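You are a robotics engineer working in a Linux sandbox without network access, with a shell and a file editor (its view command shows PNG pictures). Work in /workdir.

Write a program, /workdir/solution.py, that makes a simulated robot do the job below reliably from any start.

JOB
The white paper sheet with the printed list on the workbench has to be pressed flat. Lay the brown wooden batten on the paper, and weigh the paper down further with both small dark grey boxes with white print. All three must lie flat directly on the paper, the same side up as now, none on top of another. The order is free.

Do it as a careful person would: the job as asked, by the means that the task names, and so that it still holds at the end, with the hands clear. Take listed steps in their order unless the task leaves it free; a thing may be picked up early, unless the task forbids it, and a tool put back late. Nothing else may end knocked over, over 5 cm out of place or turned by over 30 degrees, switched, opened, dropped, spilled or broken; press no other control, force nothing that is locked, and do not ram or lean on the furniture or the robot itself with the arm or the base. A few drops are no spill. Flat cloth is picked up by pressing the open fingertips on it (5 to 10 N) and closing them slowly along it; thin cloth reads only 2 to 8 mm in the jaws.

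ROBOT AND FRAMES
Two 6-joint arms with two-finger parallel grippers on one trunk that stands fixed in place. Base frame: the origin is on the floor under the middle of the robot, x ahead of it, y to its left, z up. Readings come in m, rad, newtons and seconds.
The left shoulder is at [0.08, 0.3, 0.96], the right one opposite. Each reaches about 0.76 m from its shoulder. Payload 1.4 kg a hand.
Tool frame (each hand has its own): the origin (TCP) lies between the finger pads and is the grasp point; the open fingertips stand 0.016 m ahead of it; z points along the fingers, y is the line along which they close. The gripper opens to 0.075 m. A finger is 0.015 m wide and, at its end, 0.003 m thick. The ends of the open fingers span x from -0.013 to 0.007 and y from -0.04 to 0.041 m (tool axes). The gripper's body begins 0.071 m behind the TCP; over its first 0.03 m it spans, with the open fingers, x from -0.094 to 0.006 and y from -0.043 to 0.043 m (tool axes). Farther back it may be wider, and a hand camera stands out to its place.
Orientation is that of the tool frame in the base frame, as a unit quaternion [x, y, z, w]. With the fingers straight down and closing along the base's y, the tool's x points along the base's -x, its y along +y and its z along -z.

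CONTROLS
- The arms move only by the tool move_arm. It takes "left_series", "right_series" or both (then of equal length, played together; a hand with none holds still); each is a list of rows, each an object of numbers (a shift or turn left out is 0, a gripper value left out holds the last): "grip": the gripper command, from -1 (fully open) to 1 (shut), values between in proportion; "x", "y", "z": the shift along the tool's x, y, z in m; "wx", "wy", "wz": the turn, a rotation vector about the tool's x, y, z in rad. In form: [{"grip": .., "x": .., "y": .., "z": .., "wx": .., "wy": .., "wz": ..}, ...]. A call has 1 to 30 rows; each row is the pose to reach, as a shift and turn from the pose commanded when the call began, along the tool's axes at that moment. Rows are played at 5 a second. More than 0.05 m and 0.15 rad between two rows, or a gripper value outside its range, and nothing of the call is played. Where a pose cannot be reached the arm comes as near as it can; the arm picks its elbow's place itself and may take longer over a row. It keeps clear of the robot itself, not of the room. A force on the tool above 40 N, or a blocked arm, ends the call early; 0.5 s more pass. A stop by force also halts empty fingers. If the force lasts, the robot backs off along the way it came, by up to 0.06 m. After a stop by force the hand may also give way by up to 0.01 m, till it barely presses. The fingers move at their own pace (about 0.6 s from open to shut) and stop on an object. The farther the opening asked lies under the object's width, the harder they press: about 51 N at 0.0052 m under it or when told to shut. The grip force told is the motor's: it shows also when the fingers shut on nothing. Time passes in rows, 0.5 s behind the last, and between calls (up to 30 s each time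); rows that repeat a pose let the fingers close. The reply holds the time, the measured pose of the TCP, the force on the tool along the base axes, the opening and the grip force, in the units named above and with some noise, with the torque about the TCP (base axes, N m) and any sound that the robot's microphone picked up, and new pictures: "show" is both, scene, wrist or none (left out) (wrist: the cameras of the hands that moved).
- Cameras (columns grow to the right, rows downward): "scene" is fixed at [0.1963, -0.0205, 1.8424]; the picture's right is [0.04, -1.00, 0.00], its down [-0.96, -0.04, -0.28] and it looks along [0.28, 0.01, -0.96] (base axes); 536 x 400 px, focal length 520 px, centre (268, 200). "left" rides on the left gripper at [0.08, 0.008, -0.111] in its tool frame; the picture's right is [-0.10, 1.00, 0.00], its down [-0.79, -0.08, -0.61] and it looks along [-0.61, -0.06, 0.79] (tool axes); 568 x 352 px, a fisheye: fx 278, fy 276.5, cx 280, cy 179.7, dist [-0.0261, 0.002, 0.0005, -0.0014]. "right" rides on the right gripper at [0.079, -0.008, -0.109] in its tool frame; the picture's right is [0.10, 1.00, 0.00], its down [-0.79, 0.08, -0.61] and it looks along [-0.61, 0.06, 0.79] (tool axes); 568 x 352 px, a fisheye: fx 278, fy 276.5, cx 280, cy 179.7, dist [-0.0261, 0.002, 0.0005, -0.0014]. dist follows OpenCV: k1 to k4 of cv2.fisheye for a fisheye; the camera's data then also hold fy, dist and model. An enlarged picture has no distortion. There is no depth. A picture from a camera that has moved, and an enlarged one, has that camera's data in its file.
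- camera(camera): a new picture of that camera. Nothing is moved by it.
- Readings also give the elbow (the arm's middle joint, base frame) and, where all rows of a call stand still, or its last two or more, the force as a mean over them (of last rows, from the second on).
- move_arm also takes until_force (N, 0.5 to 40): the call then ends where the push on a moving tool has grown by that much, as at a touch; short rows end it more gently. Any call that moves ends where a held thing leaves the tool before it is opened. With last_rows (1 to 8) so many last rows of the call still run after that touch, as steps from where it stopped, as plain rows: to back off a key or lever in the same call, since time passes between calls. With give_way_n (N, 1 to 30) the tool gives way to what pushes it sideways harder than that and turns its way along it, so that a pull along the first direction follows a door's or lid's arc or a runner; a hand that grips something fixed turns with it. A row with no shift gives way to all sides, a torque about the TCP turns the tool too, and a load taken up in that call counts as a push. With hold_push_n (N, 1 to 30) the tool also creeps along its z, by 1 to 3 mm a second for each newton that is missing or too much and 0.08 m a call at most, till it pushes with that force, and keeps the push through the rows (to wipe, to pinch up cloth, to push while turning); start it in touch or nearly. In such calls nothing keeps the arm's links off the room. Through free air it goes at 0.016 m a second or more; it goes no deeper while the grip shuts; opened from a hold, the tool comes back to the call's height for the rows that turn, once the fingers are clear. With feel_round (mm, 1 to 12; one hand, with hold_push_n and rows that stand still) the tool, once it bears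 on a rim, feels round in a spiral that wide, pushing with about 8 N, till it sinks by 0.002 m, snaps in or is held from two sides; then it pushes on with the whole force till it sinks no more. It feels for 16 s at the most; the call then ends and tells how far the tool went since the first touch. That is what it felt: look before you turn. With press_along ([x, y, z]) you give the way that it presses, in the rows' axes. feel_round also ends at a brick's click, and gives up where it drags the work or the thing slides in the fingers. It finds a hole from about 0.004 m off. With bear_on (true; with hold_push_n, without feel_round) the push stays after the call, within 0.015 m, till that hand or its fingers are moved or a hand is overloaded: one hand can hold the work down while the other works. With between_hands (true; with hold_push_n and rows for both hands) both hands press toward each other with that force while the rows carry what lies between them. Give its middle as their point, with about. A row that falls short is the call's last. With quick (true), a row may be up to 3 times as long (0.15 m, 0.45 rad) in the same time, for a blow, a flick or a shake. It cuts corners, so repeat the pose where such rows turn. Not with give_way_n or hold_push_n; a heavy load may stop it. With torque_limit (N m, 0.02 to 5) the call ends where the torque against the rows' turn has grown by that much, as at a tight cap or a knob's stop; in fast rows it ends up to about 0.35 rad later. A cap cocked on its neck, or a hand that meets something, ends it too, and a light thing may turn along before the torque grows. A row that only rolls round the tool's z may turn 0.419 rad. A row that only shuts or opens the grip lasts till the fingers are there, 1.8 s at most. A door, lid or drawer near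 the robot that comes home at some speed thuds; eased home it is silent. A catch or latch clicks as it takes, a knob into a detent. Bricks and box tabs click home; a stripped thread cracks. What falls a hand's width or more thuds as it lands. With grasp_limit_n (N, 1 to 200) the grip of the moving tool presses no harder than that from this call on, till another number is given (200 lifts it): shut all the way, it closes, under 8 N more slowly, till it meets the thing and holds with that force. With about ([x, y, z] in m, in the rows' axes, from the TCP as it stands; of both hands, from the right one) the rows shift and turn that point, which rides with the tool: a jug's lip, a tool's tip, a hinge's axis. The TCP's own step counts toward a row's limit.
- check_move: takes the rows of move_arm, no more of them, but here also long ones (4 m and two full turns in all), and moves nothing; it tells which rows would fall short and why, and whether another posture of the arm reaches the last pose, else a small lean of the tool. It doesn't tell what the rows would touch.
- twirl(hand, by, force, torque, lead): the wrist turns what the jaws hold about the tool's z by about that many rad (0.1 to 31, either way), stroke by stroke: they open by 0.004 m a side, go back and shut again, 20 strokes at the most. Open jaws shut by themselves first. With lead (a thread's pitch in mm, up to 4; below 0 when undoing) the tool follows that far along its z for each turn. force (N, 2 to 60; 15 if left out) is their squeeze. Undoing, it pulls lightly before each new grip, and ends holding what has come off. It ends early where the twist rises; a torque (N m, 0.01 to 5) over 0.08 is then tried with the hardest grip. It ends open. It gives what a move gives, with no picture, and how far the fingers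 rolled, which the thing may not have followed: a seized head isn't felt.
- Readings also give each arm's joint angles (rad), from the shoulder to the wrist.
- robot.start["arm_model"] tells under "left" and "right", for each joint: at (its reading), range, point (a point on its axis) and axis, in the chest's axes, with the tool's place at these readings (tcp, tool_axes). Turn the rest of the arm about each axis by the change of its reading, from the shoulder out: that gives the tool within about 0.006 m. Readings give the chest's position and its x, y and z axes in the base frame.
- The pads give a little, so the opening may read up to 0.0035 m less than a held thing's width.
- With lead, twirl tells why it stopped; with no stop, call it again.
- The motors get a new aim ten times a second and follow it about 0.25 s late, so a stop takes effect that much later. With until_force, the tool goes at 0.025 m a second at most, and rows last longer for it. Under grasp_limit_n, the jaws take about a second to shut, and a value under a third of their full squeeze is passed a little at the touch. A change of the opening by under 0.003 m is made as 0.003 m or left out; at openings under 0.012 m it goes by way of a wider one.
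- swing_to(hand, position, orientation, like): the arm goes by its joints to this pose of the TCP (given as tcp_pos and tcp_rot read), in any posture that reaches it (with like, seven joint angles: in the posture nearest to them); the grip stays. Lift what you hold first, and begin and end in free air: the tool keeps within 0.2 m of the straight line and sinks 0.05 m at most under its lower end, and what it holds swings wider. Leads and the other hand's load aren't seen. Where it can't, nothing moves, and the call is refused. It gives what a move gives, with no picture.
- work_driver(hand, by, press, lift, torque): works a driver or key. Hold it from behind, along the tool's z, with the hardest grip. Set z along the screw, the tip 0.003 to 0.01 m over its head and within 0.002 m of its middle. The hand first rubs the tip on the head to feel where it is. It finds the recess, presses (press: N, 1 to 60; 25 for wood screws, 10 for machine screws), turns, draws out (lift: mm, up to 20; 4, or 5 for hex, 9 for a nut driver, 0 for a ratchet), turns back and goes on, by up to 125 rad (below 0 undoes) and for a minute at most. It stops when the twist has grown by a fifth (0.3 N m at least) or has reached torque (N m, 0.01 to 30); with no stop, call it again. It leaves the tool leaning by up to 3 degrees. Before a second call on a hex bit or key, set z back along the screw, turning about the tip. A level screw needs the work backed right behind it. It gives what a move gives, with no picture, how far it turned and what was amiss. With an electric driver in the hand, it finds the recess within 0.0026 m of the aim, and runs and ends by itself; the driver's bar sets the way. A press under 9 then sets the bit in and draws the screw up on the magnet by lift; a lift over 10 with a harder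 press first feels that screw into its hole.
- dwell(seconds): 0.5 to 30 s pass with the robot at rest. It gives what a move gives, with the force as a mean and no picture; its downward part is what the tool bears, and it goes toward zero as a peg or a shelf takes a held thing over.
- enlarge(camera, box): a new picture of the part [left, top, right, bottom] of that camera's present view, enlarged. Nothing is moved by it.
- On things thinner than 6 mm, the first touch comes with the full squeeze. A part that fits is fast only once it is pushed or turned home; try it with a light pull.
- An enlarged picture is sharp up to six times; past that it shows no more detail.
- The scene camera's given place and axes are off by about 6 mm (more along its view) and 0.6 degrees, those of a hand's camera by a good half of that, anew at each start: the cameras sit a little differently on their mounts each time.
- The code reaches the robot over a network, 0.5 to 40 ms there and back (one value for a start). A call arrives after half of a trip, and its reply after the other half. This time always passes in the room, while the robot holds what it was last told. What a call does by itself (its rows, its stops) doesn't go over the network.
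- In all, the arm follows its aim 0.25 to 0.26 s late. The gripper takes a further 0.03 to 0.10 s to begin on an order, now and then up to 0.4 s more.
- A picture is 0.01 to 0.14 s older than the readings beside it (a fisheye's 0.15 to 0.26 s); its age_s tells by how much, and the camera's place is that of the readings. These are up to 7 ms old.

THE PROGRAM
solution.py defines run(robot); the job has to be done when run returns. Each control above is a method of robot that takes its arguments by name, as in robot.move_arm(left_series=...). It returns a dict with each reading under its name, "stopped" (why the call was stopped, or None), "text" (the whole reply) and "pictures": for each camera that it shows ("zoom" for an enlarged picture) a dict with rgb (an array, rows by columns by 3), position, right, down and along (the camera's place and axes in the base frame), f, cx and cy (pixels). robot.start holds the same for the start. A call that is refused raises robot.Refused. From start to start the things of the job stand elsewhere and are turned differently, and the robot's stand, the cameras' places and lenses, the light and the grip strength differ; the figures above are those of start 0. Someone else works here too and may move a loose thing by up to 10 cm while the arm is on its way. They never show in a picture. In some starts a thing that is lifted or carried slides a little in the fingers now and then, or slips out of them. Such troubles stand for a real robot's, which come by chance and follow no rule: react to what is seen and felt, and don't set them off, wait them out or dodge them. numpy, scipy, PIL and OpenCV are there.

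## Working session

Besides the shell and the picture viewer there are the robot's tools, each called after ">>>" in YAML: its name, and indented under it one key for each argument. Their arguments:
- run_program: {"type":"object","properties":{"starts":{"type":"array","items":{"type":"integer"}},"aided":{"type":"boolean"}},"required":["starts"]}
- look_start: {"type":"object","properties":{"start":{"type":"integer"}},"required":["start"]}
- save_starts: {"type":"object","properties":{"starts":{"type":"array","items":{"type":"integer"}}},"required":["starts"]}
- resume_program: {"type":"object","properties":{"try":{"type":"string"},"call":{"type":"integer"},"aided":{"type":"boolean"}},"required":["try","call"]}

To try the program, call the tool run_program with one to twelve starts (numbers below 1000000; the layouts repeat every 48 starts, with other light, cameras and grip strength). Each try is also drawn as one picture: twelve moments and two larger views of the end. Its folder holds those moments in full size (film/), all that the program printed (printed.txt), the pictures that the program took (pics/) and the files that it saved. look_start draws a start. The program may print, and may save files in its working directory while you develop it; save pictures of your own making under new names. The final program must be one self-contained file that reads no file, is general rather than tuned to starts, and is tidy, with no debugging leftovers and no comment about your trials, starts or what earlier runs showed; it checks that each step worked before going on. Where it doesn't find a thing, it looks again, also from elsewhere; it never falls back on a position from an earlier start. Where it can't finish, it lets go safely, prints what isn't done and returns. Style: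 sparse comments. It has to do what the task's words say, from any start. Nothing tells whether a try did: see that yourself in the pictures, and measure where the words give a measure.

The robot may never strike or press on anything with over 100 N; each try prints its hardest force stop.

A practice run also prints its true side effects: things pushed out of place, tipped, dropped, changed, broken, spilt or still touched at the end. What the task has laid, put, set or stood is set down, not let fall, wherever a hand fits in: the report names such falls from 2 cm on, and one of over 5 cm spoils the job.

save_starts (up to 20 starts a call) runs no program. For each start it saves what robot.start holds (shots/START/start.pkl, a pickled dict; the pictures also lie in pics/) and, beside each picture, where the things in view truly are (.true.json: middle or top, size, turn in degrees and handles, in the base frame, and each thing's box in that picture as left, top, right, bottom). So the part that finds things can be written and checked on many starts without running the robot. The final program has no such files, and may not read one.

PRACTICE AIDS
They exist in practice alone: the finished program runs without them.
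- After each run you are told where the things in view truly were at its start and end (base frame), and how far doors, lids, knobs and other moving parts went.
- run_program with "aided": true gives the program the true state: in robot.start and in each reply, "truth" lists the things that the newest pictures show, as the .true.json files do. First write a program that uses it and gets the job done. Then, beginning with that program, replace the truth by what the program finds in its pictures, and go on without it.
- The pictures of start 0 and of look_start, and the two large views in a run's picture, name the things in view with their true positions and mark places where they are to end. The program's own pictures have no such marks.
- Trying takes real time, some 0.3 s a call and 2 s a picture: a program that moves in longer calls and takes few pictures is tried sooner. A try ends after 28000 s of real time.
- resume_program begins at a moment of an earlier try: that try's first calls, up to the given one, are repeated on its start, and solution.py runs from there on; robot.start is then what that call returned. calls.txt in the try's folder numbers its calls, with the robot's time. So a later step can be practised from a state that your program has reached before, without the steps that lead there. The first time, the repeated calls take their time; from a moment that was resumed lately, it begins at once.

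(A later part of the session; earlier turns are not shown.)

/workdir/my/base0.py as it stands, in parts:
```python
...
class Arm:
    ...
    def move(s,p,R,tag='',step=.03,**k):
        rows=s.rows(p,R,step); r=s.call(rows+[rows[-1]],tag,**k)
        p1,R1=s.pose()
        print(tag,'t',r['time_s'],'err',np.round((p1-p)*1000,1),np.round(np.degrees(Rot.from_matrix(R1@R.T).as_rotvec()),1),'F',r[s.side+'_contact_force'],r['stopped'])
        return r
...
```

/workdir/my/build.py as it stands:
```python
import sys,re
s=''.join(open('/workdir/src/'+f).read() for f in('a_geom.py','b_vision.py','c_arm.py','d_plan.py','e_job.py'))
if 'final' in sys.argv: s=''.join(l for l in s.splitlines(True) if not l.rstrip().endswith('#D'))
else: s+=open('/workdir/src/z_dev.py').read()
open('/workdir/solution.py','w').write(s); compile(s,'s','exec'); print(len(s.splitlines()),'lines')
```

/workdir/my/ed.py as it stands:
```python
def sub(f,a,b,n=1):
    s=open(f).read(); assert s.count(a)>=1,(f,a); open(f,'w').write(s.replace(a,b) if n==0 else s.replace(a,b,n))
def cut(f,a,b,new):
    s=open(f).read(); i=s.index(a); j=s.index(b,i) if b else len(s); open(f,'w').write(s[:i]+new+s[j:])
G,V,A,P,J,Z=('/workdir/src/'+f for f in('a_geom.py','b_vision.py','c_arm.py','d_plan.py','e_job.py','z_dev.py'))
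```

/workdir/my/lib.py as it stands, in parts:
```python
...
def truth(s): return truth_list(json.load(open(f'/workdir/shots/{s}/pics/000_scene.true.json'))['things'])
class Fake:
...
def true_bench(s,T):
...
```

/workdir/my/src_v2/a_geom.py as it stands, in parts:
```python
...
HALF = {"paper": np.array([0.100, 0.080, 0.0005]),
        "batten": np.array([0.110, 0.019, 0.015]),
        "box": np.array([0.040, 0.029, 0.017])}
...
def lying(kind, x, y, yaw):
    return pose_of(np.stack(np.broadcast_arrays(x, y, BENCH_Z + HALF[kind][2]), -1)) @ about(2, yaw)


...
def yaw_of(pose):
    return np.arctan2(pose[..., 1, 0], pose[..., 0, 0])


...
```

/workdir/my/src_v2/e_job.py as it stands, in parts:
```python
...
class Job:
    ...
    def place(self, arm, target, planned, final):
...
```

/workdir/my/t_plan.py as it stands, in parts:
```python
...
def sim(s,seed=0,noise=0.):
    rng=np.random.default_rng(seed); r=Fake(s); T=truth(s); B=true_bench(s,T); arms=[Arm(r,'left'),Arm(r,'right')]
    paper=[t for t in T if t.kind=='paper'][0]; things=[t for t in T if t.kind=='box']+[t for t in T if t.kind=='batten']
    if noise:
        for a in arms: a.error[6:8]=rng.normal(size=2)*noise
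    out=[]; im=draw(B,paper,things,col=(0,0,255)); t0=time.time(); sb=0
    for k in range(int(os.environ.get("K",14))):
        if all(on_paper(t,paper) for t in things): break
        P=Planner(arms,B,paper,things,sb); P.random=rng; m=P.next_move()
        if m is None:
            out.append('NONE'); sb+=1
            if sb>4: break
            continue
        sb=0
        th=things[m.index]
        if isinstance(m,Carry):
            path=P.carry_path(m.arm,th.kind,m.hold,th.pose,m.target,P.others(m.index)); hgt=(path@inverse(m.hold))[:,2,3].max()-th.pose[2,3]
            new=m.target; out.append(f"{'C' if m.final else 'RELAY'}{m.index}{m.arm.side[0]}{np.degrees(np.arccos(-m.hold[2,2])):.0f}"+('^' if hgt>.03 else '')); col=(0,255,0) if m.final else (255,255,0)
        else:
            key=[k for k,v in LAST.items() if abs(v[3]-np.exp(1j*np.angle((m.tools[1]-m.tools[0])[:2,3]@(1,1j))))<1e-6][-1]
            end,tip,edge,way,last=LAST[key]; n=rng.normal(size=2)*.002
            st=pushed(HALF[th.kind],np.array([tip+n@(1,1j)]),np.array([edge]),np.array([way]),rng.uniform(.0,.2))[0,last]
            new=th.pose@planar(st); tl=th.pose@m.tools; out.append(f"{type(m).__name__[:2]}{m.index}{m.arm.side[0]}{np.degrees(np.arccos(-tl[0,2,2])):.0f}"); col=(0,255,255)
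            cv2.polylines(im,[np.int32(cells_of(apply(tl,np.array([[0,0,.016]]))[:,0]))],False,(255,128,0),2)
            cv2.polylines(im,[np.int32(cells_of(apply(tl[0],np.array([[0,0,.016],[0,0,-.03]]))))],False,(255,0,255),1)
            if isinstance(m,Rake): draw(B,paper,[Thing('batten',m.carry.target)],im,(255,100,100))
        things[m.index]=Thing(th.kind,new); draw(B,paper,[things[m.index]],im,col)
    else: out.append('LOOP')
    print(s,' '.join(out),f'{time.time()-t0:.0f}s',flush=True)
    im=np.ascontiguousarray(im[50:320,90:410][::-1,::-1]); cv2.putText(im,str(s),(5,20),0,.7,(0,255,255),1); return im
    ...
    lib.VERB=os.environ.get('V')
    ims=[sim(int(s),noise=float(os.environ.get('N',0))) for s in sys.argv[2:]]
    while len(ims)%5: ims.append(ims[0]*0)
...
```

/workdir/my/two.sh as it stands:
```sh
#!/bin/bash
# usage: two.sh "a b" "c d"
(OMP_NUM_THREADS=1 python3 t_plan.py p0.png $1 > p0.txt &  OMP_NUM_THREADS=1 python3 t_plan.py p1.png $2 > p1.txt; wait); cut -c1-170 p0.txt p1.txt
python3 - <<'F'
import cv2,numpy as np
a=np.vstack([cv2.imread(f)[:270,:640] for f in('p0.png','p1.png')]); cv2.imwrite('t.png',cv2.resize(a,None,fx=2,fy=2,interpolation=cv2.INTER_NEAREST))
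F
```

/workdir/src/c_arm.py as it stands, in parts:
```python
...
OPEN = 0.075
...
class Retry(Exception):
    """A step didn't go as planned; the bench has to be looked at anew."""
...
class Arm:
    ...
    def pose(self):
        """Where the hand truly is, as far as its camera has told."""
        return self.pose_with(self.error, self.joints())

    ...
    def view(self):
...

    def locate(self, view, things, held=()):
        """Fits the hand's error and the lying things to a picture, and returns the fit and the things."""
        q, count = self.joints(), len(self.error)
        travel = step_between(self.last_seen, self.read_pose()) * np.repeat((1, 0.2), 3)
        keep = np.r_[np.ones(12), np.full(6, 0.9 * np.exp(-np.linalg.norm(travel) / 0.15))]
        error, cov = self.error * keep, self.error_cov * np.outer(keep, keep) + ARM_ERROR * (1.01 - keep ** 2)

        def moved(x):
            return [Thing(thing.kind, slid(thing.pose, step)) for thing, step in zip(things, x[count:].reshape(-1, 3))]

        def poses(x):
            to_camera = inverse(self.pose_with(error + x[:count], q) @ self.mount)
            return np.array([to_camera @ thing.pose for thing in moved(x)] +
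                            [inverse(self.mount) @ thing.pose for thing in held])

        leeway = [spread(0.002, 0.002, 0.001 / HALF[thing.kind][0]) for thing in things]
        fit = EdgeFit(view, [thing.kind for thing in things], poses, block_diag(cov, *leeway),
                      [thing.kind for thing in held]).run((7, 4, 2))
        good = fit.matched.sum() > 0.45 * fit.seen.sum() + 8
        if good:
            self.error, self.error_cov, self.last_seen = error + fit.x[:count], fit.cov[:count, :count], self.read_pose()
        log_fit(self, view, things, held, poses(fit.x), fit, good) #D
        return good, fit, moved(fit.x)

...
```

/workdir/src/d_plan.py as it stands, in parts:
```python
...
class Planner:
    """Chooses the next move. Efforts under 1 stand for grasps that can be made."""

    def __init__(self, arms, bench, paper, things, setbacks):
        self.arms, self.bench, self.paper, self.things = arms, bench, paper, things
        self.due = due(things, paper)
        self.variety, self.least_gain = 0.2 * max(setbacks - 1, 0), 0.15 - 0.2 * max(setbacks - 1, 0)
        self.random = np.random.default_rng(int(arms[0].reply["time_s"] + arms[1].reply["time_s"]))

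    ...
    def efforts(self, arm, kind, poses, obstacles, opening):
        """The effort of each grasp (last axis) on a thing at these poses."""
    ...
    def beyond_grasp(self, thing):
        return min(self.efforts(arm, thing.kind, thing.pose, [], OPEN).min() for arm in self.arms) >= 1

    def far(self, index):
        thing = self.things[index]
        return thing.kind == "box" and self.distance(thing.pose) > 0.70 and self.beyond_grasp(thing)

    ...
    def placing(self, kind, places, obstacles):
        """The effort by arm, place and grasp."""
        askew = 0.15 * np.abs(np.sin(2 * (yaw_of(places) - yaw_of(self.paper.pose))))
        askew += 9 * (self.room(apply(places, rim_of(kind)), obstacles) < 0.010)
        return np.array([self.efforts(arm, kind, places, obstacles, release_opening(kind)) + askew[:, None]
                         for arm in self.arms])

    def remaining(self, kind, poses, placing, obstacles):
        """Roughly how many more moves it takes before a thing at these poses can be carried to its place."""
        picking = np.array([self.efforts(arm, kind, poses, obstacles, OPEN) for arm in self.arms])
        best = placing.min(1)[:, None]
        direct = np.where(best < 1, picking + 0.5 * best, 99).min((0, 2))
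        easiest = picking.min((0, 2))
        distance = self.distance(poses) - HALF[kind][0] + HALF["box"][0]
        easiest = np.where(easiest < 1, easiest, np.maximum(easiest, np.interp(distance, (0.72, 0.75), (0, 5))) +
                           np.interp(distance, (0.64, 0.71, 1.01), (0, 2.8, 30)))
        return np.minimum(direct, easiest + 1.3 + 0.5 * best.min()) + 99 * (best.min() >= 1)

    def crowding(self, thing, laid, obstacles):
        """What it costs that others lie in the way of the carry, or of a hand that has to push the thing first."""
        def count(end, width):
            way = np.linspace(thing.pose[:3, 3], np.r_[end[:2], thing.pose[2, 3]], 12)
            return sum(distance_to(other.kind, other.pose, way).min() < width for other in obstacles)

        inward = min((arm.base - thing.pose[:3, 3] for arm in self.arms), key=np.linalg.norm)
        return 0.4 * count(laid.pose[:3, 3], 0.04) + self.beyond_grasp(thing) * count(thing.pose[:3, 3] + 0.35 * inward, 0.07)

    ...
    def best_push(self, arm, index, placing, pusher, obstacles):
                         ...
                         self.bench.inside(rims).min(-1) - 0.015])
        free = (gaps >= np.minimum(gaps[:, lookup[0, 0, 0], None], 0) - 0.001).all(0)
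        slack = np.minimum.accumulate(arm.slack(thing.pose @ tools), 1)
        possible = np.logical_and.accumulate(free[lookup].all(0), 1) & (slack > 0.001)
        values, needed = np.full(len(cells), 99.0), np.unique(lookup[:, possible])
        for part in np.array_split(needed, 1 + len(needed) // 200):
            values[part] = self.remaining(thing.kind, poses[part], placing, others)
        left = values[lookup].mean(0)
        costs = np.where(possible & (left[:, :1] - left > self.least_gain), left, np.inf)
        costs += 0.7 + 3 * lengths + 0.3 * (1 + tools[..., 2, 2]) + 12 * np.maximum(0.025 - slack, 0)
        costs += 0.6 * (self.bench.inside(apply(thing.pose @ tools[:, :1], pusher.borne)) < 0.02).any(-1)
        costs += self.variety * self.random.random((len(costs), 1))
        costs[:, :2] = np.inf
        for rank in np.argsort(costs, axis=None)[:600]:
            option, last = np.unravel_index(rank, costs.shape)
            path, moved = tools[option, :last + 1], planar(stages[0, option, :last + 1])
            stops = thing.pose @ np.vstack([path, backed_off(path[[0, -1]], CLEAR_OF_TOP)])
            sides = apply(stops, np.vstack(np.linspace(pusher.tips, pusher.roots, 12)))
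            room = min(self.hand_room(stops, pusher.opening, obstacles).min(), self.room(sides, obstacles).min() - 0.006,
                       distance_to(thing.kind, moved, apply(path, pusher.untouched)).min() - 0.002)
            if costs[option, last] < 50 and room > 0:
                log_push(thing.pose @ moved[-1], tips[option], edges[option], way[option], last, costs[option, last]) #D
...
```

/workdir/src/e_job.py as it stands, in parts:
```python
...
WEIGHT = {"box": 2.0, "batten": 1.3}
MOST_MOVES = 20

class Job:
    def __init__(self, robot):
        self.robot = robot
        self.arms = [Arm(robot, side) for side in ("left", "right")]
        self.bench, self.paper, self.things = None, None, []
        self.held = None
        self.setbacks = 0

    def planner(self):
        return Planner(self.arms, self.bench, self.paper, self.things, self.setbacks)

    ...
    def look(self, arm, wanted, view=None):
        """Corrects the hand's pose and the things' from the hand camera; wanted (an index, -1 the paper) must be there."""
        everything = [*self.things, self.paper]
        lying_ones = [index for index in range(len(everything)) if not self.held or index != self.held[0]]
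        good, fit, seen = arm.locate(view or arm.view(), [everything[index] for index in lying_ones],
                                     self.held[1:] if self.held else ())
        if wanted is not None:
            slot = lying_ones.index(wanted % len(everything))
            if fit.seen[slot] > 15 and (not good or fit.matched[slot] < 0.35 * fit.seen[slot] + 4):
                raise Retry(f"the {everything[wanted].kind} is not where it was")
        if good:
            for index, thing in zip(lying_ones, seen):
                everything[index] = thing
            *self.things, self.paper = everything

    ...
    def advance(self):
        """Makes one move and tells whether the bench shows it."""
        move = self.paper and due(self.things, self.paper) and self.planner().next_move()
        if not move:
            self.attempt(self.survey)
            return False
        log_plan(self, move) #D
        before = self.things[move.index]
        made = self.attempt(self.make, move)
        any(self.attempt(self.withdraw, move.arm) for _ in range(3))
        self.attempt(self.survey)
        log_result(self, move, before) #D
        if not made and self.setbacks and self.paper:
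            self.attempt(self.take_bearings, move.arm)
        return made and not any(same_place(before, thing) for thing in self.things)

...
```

```bash
cd /workdir; grep -h -B2 "RETRY.*not where" runs/01[3-8]_*/dbg.txt | grep "look" | sed 's/err.*change[^]]*\][^]]*\]//' ; echo; for d in runs/01[5-8]_*; do grep -H -B2 "RETRY.*not where" $d/dbg.txt | grep look | cut -c1-50; done; cat my/lib.py
```

```text
   look v18 False  [9. 0. 0. 0.] [67.  0.  0.  0.]
   look v5 False  [21.  0.  0. 17.] [70.  0.  0. 17.]
   look v5 True  [ 33.  14.   0. 100.] [ 58.  17.  94. 100.]
   look v59 True  [15.  0. 18. 81.] [41.  0. 75. 81.]
   look v63 True  [16.  0. 18. 82.] [41.  0. 74. 82.]
   look v68 True  [12.  0. 18. 89.] [40.  0. 74. 89.]
   look v73 True  [26.  0.  6. 82.] [41.  0. 74. 84.]
   look v40 False  [44. 32.  0.  5.] [74. 86.  0.  7.]
   look v39 False  [34.  0.  0.  0.] [79.  0.  7.  0.]
   look v9 True  [37. 52.  0. 86.] [55. 68. 62. 93.]
   look v20 True  [18.  7. 91.] [ 44.   8. 100.]
   look v25 True  [17.  4. 90.] [44.  7. 99.]
   look v31 True  [19.  0. 93.] [ 45.   0. 104.]

runs/015_start8/dbg.txt-   look v18 False err [-11
runs/016_start16/dbg.txt-   look v5 False err [ 11
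runs/017_start12/dbg.txt-   look v5 True err [-7. 
runs/017_start12/dbg.txt-   look v59 True err [ 2.
runs/017_start12/dbg.txt-   look v63 True err [ 1.
runs/017_start12/dbg.txt-   look v68 True err [ 1.
runs/017_start12/dbg.txt-   look v73 True err [ 4.
runs/017_start39/dbg.txt-   look v40 False err [-2
runs/018_start36/dbg.txt-   look v39 False err [ -
runs/018_start45/dbg.txt-   look v9 True err [ 3.5
runs/018_start45/dbg.txt-   look v20 True err [ 4.
runs/018_start45/dbg.txt-   look v25 True err [ 3.
runs/018_start45/dbg.txt-   look v31 True err [ 4.
import pickle,json,sys,time,os,re
def log_line(*a):
    if VERB: print(*a)
def log_move(*a): pass
def log_fit(*a): pass
LAST={}
def log_push(end,tip,edge,way,last,cost): LAST[len(LAST)]=(end,tip,edge,way,last)
VERB=False
exec(''.join(open('/workdir/src/'+f).read() for f in('a_geom.py','b_vision.py','c_arm.py','d_plan.py')))
import vis0
np.set_printoptions(suppress=True,linewidth=200,precision=2)
def truth_list(tr): return [Thing(k,pose_of(c,R)) for k,c,R in vis0.truth_things(tr)]
def truth(s): return truth_list(json.load(open(f'/workdir/shots/{s}/pics/000_scene.true.json'))['things'])
class Fake:
    def __init__(s,n): s.start=pickle.load(open(f'/workdir/shots/{n}/start.pkl','rb'))
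def true_bench(s,T):
    js=json.load(open(f'/workdir/shots/{s}/pics/000_scene.true.json'))['things']
    B=Bench(View(Fake(s).start['pictures']['scene'])); B.map_clutter(T)
    m=np.zeros(MAP_SHAPE,np.uint8)
    for t in js:
        if t['name']=='battery charger':
            P=pose_of(t['centre'])@about(2,np.radians(t['yaw'])); fill_hull(m,cells_of(apply(P,(np.array(t['size'])/2+.002)*np.array(list(itertools.product((-1,1),repeat=3))))))
    B.to_clutter=cv2.distanceTransform(1-m,cv2.DIST_L2,5)*CELL
    return B
```

```bash
cd /workdir/my; cp -r ../src src_v3; cat > /tmp/e.py <<'F'
from ed import *
cut(P,"    def remaining(","    def crowding(",'''    def remaining(self, kind, poses, placing, obstacles):
        """Roughly how many more moves it takes before a thing at these poses can be carried to its place."""
        picking = np.array([self.efforts(arm, kind, poses, obstacles, OPEN) for arm in self.arms])
        distance = self.distance(poses)[:, None] - HALF[kind][0] + HALF["box"][0]
        picking = np.where(picking < 1, picking, np.maximum(picking, np.interp(distance, (0.72, 0.75), (0, 5))) +
                           np.interp(distance, (0.64, 0.71, 1.01), (0, 2.8, 30)))
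        best = placing.min(1)[:, None]
        direct = np.where(best < 1, picking + 0.5 * best, 99).min((0, 2))
        return np.minimum(direct, picking.min((0, 2)) + 1.3 + 0.5 * best.min()) + 99 * (best.min() >= 1)

''')
sub(P,"""        costs = np.where(possible & (left[:, :1] - left > self.least_gain), left, np.inf)
""","""        felt = np.linalg.norm(stages[0] * (1, 1, 0.07), axis=-1) > 0.012
        costs = np.where(possible & felt & (left[:, :1] - left > self.least_gain), left, np.inf)
""")
sub(P,"""        costs[:, :2] = np.inf
""","")
sub(A,'''    def locate(self, view, things, held=()):
        """Fits the hand's error and the lying things to a picture, and returns the fit and the things."""''','''    def locate(self, view, things, held, share):
        """Fits the hand's error and the lying things to a picture; it is good if this share of their edges is found."""''')
sub(A,"good = fit.matched.sum() > 0.45 * fit.seen.sum() + 8","good = fit.matched.sum() > share * fit.seen.sum() + 7")
cut(J,"        good, fit, seen = arm.locate(","        if good:",'''        share = 0.22 if self.setbacks else 0.32
        good, fit, seen = arm.locate(view or arm.view(), [everything[index] for index in lying_ones],
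                                     self.held[1:] if self.held else (), share + 0.05)
        if wanted is not None:
            slot = lying_ones.index(wanted % len(everything))
            if fit.seen[slot] > 15 and (not good or fit.matched[slot] < share * fit.seen[slot] + 3):
                raise Retry(f"the {everything[wanted].kind} is not where it was")
''')
F
PYTHONPATH=. python3 /tmp/e.py; K=20 timeout 570 ./two.sh "36 12" "39 45"
```

```text
36 RELAY2r50 Ra1l55 Ra1l55 Ra1l55 C0r45^ C0l50 C2r50 Pu1l57 Ra1r55 NONE NONE Pu1l57 NONE NONE Pu1l68 Ra1r55 Pu1l48 Pu1l68 Ra1r55 C1l55^ LOOP 79s
12 RELAY2r39 Ra1l55 Ra1r55 C2r50 C1l55 RELAY0r50 C0l39^ 23s
39 Ra1l55 Ra1l55 C2l45 C1r55 RELAY0r50 C0l45 16s
45 Ra1l55 C2l50 Pu1l48 Pu1l68 Pu1l57 C0l55^ NONE NONE Pu1l68 NONE NONE Pu1l68 Pu1l57 Pu1l57 Ra1l55 C0l39 C1l55^ 66s
```

View /workdir/my/t.png

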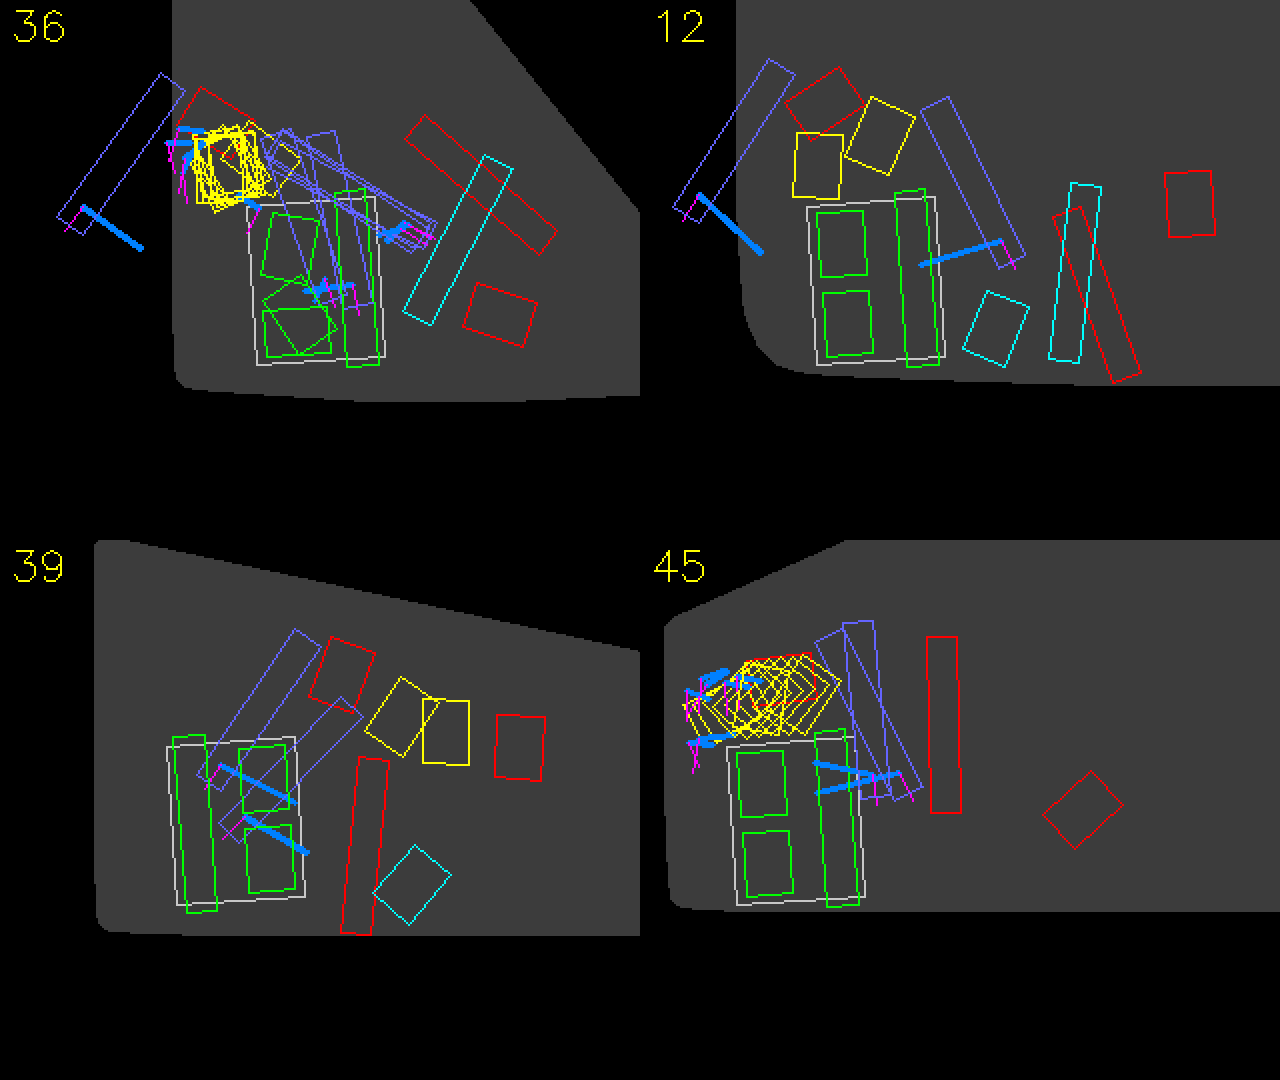

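```bash
cd /workdir/my; cat > t_map.py <<'F'
from lib import *
s=int(sys.argv[1]); r=Fake(s); T=truth(s); B=true_bench(s,T); arms=[Arm(r,'left'),Arm(r,'right')]
paper=[t for t in T if t.kind=='paper'][0]; things=[t for t in T if t.kind=='box']+[t for t in T if t.kind=='batten']
P=Planner(arms,B,paper,things,0)
print([(t.kind,t.pose[:2,3],round(np.degrees(yaw_of(t.pose))%180)) for t in T])
print('dist\\yaw',*[f'{y:4d}' for y in range(0,91,10)])
for d in np.arange(.54,.76,.01):
    poses=lying('box',.06+d,.3,np.radians(np.arange(0,91,10)))
    e=P.efforts(arms[0],'box',poses,[],OPEN)
    print(f'{d:.2f}    ',*[f'{v:4.1f}' for v in e.min(1)])
F
python3 t_map.py 36; cat > t_d.py <<'F'
from lib import *
for s in range(48):
    r=Fake(s); T=truth(s); B=true_bench(s,T); arms=[Arm(r,'left'),Arm(r,'right')]
    paper=[t for t in T if t.kind=='paper'][0]; things=[t for t in T if t.kind=='box']+[t for t in T if t.kind=='batten']
    P=Planner(arms,B,paper,things,0)
    print(s,[(t.kind[:2],round(float(P.distance(t.pose)),2)) for t in things if P.beyond_grasp(t)],end='; ')
F
python3 t_d.py
```

```text
[('batten', array([ 0.72, -0.18]), 49), ('paper', array([0.6 , 0.03]), 4), ('box', array([ 0.56, -0.2 ]), 72), ('box', array([0.8 , 0.15]), 58)]
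dist\yaw    0   10   20   30   40   50   60   70   80   90
0.54      0.0  0.0  0.0  0.0  0.0  0.1  0.2  1.8  2.5  2.8
0.55      0.0  0.0  0.0  0.0  0.0  0.1  0.3  2.0  2.7  3.1
0.56      0.0  0.0  0.0  0.0  0.1  0.2  0.5  2.2  2.9  3.3
0.57      0.0  0.0  0.0  0.1  0.1  0.2  0.6  2.5  3.2  3.5
0.58      0.0  0.0  0.1  0.1  0.1  0.3  1.8  2.7  3.4  3.7
0.59      0.1  0.1  0.1  0.1  0.2  0.4  2.0  2.9  3.6  4.0
0.60      0.1  0.1  0.1  0.2  0.2  0.6  2.2  3.1  3.8  4.2
0.61      0.1  0.1  0.1  0.2  0.3  0.7  2.4  3.3  4.1  4.4
0.62      0.1  0.2  0.2  0.3  0.5  1.0  2.7  3.6  4.3  4.7
0.63      0.2  0.2  0.2  0.3  0.6  2.1  2.9  3.8  4.5  4.9
0.64      0.2  0.2  0.3  0.4  0.7  2.3  3.1  4.0  4.8  5.1
0.65      0.3  0.3  0.4  0.6  1.0  2.6  3.3  4.2  5.0  5.4
0.66      0.3  0.4  0.5  0.7  2.1  2.8  3.6  4.5  5.2  5.6
0.67      0.5  0.5  0.6  0.9  2.4  3.0  3.8  4.7  5.5  5.9
0.68      0.6  0.6  0.8  2.1  2.6  3.3  4.0  4.9  5.7  6.1
0.69      0.7  0.8  1.0  2.3  2.8  3.5  4.3  5.1  6.0  6.3
0.70      0.9  1.0  2.1  2.5  3.1  3.7  4.5  5.4  6.2  6.6
0.71      2.1  2.2  2.4  2.8  3.3  4.0  4.7  5.6  6.4  6.8
0.72      2.3  2.4  2.6  3.0  3.5  4.2  5.0  5.8  6.7  7.0
0.73      2.5  2.6  2.9  3.3  3.8  4.4  5.2  6.0  6.9  7.3
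0.74      2.8  2.9  3.1  3.5  4.0  4.7  5.4  6.3  7.1  7.5
0.75      3.0  3.1  3.3  3.7  4.2  4.9  5.7  6.5  7.4  7.8
0 [('bo', 0.57)]; 1 []; 2 []; 3 [('bo', 0.67)]; 4 [('bo', 0.61)]; 5 [('bo', 0.49)]; 6 []; 7 [('bo', 0.63), ('bo', 0.57)]; 8 [('bo', 0.58)]; 9 []; 10 [('bo', 0.64)]; 11 []; 12 [('bo', 0.77)]; 13 [('bo', 0.58)]; 14 []; 15 []; 16 [('bo', 0.68)]; 17 []; 18 []; 19 []; 20 []; 21 [('bo', 0.57)]; 22 [('ba', 0.61)]; 23 []; 24 []; 25 [('bo', 0.58)]; 26 [('bo', 0.65)]; 27 []; 28 [('bo', 0.55)]; 29 []; 30 []; 31 []; 32 []; 33 [('bo', 0.68)]; 34 []; 35 [('bo', 0.57)]; 36 [('bo', 0.75)]; 37 [('bo', 0.64), ('bo', 0.49)]; 38 [('ba', 0.63)]; 39 [('bo', 0.78)]; 40 []; 41 []; 42 [('bo', 0.65)]; 43 []; 44 [('bo', 0.56), ('ba', 0.61)]; 45 [('bo', 0.72)]; 46 []; 47 []; 
```

```bash
cd /workdir/my; cat > /tmp/e.py <<'F'
from ed import *
sub(P,"""    def __init__(self, arms, bench, paper, things, setbacks):
        self.arms, self.bench, self.paper, self.things = arms, bench, paper, things
""","""    def __init__(self, arms, bench, paper, things, setbacks, raking):
        self.arms, self.bench, self.paper, self.things = arms, bench, paper, things
        self.rake_beyond = 0.62 if raking or setbacks > 1 else 0.70
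""")
sub(P,"self.distance(thing.pose) > 0.70 and","self.distance(thing.pose) > self.rake_beyond and")
sub(J,"""        self.setbacks = 0

""","""        self.setbacks, self.raking = 0, False

""")
sub(J,"self.things, self.setbacks)","self.things, self.setbacks, self.raking)")
sub(J,"""        before = self.things[move.index]
""","""        before = self.things[move.index]
        self.raking |= isinstance(move, Rake)
""")
f='t_plan.py'
sub(f,"sb=0\n    for k","sb=0; rk=False\n    for k")
sub(f,"Planner(arms,B,paper,things,sb)","Planner(arms,B,paper,things,sb,rk)")
sub(f,"        th=things[m.index]\n","        th=things[m.index]; rk|=isinstance(m,Rake)\n")
sub(f,"ims=[sim(int(s),noise","ims=[sim(int(s)%100,int(s)//100,noise")
F
PYTHONPATH=. python3 /tmp/e.py; K=20 timeout 570 ./two.sh "36 136 236 336 112" "45 145 245 345 139"
```

```text
36 RELAY2r50 Ra1l55 Ra1l55 Ra1l55 Pu1l57 Ra1r55 Pu1l57 Pu1l68 Pu1l57 C0r45^ C0l50 C2r50 C1l55^ 40s
36 RELAY2r50 Ra1l55 Ra1r55 Ra1r55 Pu1l57 Ra1r55 Pu1l57 C0r45^ C0l50 C2r45 C1l55^ 32s
36 RELAY2r50 Ra1l55 Ra1l55 Ra1l55 Pu1l68 Ra1l55 C0r45^ Pu1l57 Pu1l57 C0l50 C2r45 C1l55^ 40s
36 RELAY2r50 Ra1l55 Ra1l55 Ra1r55 Pu1l57 Ra1l55 C1l55 C2r45 C0r50^ 28s
12 RELAY2r45 Ra1l55 Ra1r55 C0r50^ C1l55 C0l39 C2r50 20s
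45 Ra1l55 Pu1l48 Pu1l57 Pu1l57 Pu1l57 Pu1l57 Pu1l68 C2l50 C1l55 C0l55^ 29s
45 Ra1l55 Pu1l48 Ra1l55 C2l50 C0l55^ NONE NONE Pu1l57 Ra1l55 Pu1l57 C1l55 58s
45 Ra1l55 Pu1l57 Pu1l48 Pu1l68 Pu1l68 C2l50 C0l55 C1l55^ 24s
45 Ra1l55 Pu1l57 Pu1l57 Pu1l68 C2l50 C1l55 C0l55^ 20s
39 Ra1l55 Ra1l55 C2l45 C1r55 RELAY0r50 C0l45 17s
```

```bash
cd /workdir/my; K=20 N=0.005 timeout 575 ./two.sh "0 1 2 3 4 5 6 7 8 9 10 11 13 14 15 16 17 18 19 20 21 22" "23 24 25 26 27 28 29 30 31 32 33 34 35 37 38 40 41 42 43 44 46 47"
```

```text
0 C2r33 C1r50 Pu0r48 C0r33 12s
1 C2r33 C0r50^ C1l25 8s
2 C1l15 C2r50^ C0r50 9s
3 C2r39 Pu0r68 C0r50 C1r45 11s
4 C2r25 C1l39 C0r55 7s
5 C0r39 Pu1l38 C1l25 RELAY2l50 C2r33 22s
6 C0r25 C1l15 C2r50 8s
7 Pu1l48 C2r39 C1l33 Pu0r68 C0l55^ 16s
8 C1l15 C2r50^ Pu0r48 C0r39 12s
9 C2r39 C1l45 C0r50 7s
10 C2r15 C1l33 Pu0r68 C0r55 12s
11 C2l39 C1l33 C0r55 8s
13 C2r25 C1r50 Pu0r48 C0r50 12s
14 C2r15 C1l25 C0r33^ 7s
15 C1l15 C0r45 C2r39 7s
16 Pu1l68 C2r39 C1l55^ C0r55 11s
17 C2r25 C1l25 C0r50^ 8s
18 C0r25 C2r45 C1r50 8s
19 C2r39 C0r45 C1r55 8s
20 C1l25 C2r33 C0r45^ 9s
21 C1l15 C2r15 Pu0r48 C0r33^ 12s
22 C0r25 C1l25 Pu2r48 C2r45 11s
23 C2r39 C0r50 C1l25 8s
24 C1l15 C0r39 RELAY2l55 C2r50^ 15s
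25 C0r25 Pu2r48 C2r45 Pu1l48 C1l39 20s
26 C2r39 C1r55 Pu0r68 C0r50 11s
27 C2r45 C1l39 C0r50 7s
28 C2r33 C1l33 Pu0r38 C0r39 14s
29 C2r15 C1l15 C0r39^ 9s
30 C2r39 C1l33 C0r55 8s
31 C2r39 C1l33 C0r39 6s
32 C2r39 C1r50 C0r33 7s
33 C1l15 C2r25 Pu0r68 C0r50^ 11s
34 C2r33 C1l25 C0r39 8s
35 C2r45 C1l39 Pu0r48 C0r33 15s
37 Pu1l38 C1l25 Pu0r48 C0r50 RELAY2l55 C2r39 21s
38 C0r15 C1l39 Pu2l68 Pu2r48 C2r39 15s
40 C1l25 C0r39 C2r45 8s
41 C0r39 C2r45 C1l25 8s
42 C2r33 Pu0l68 C0r45 C1l33 12s
43 C2r15 C0r25 C1l45 8s
44 Pu2r48 C2r39 C0r50 Pu1l38 C1l45 16s
46 C2r45 C1l50 C0r55 6s
47 C0r25 C1l39 C2r50 7s
```

```bash
cd /workdir; sed -i 's/^MOST_MOVES = 20/MOST_MOVES = 30/' src/e_job.py; python3 my/build.py
```

```text
1417 lines
```

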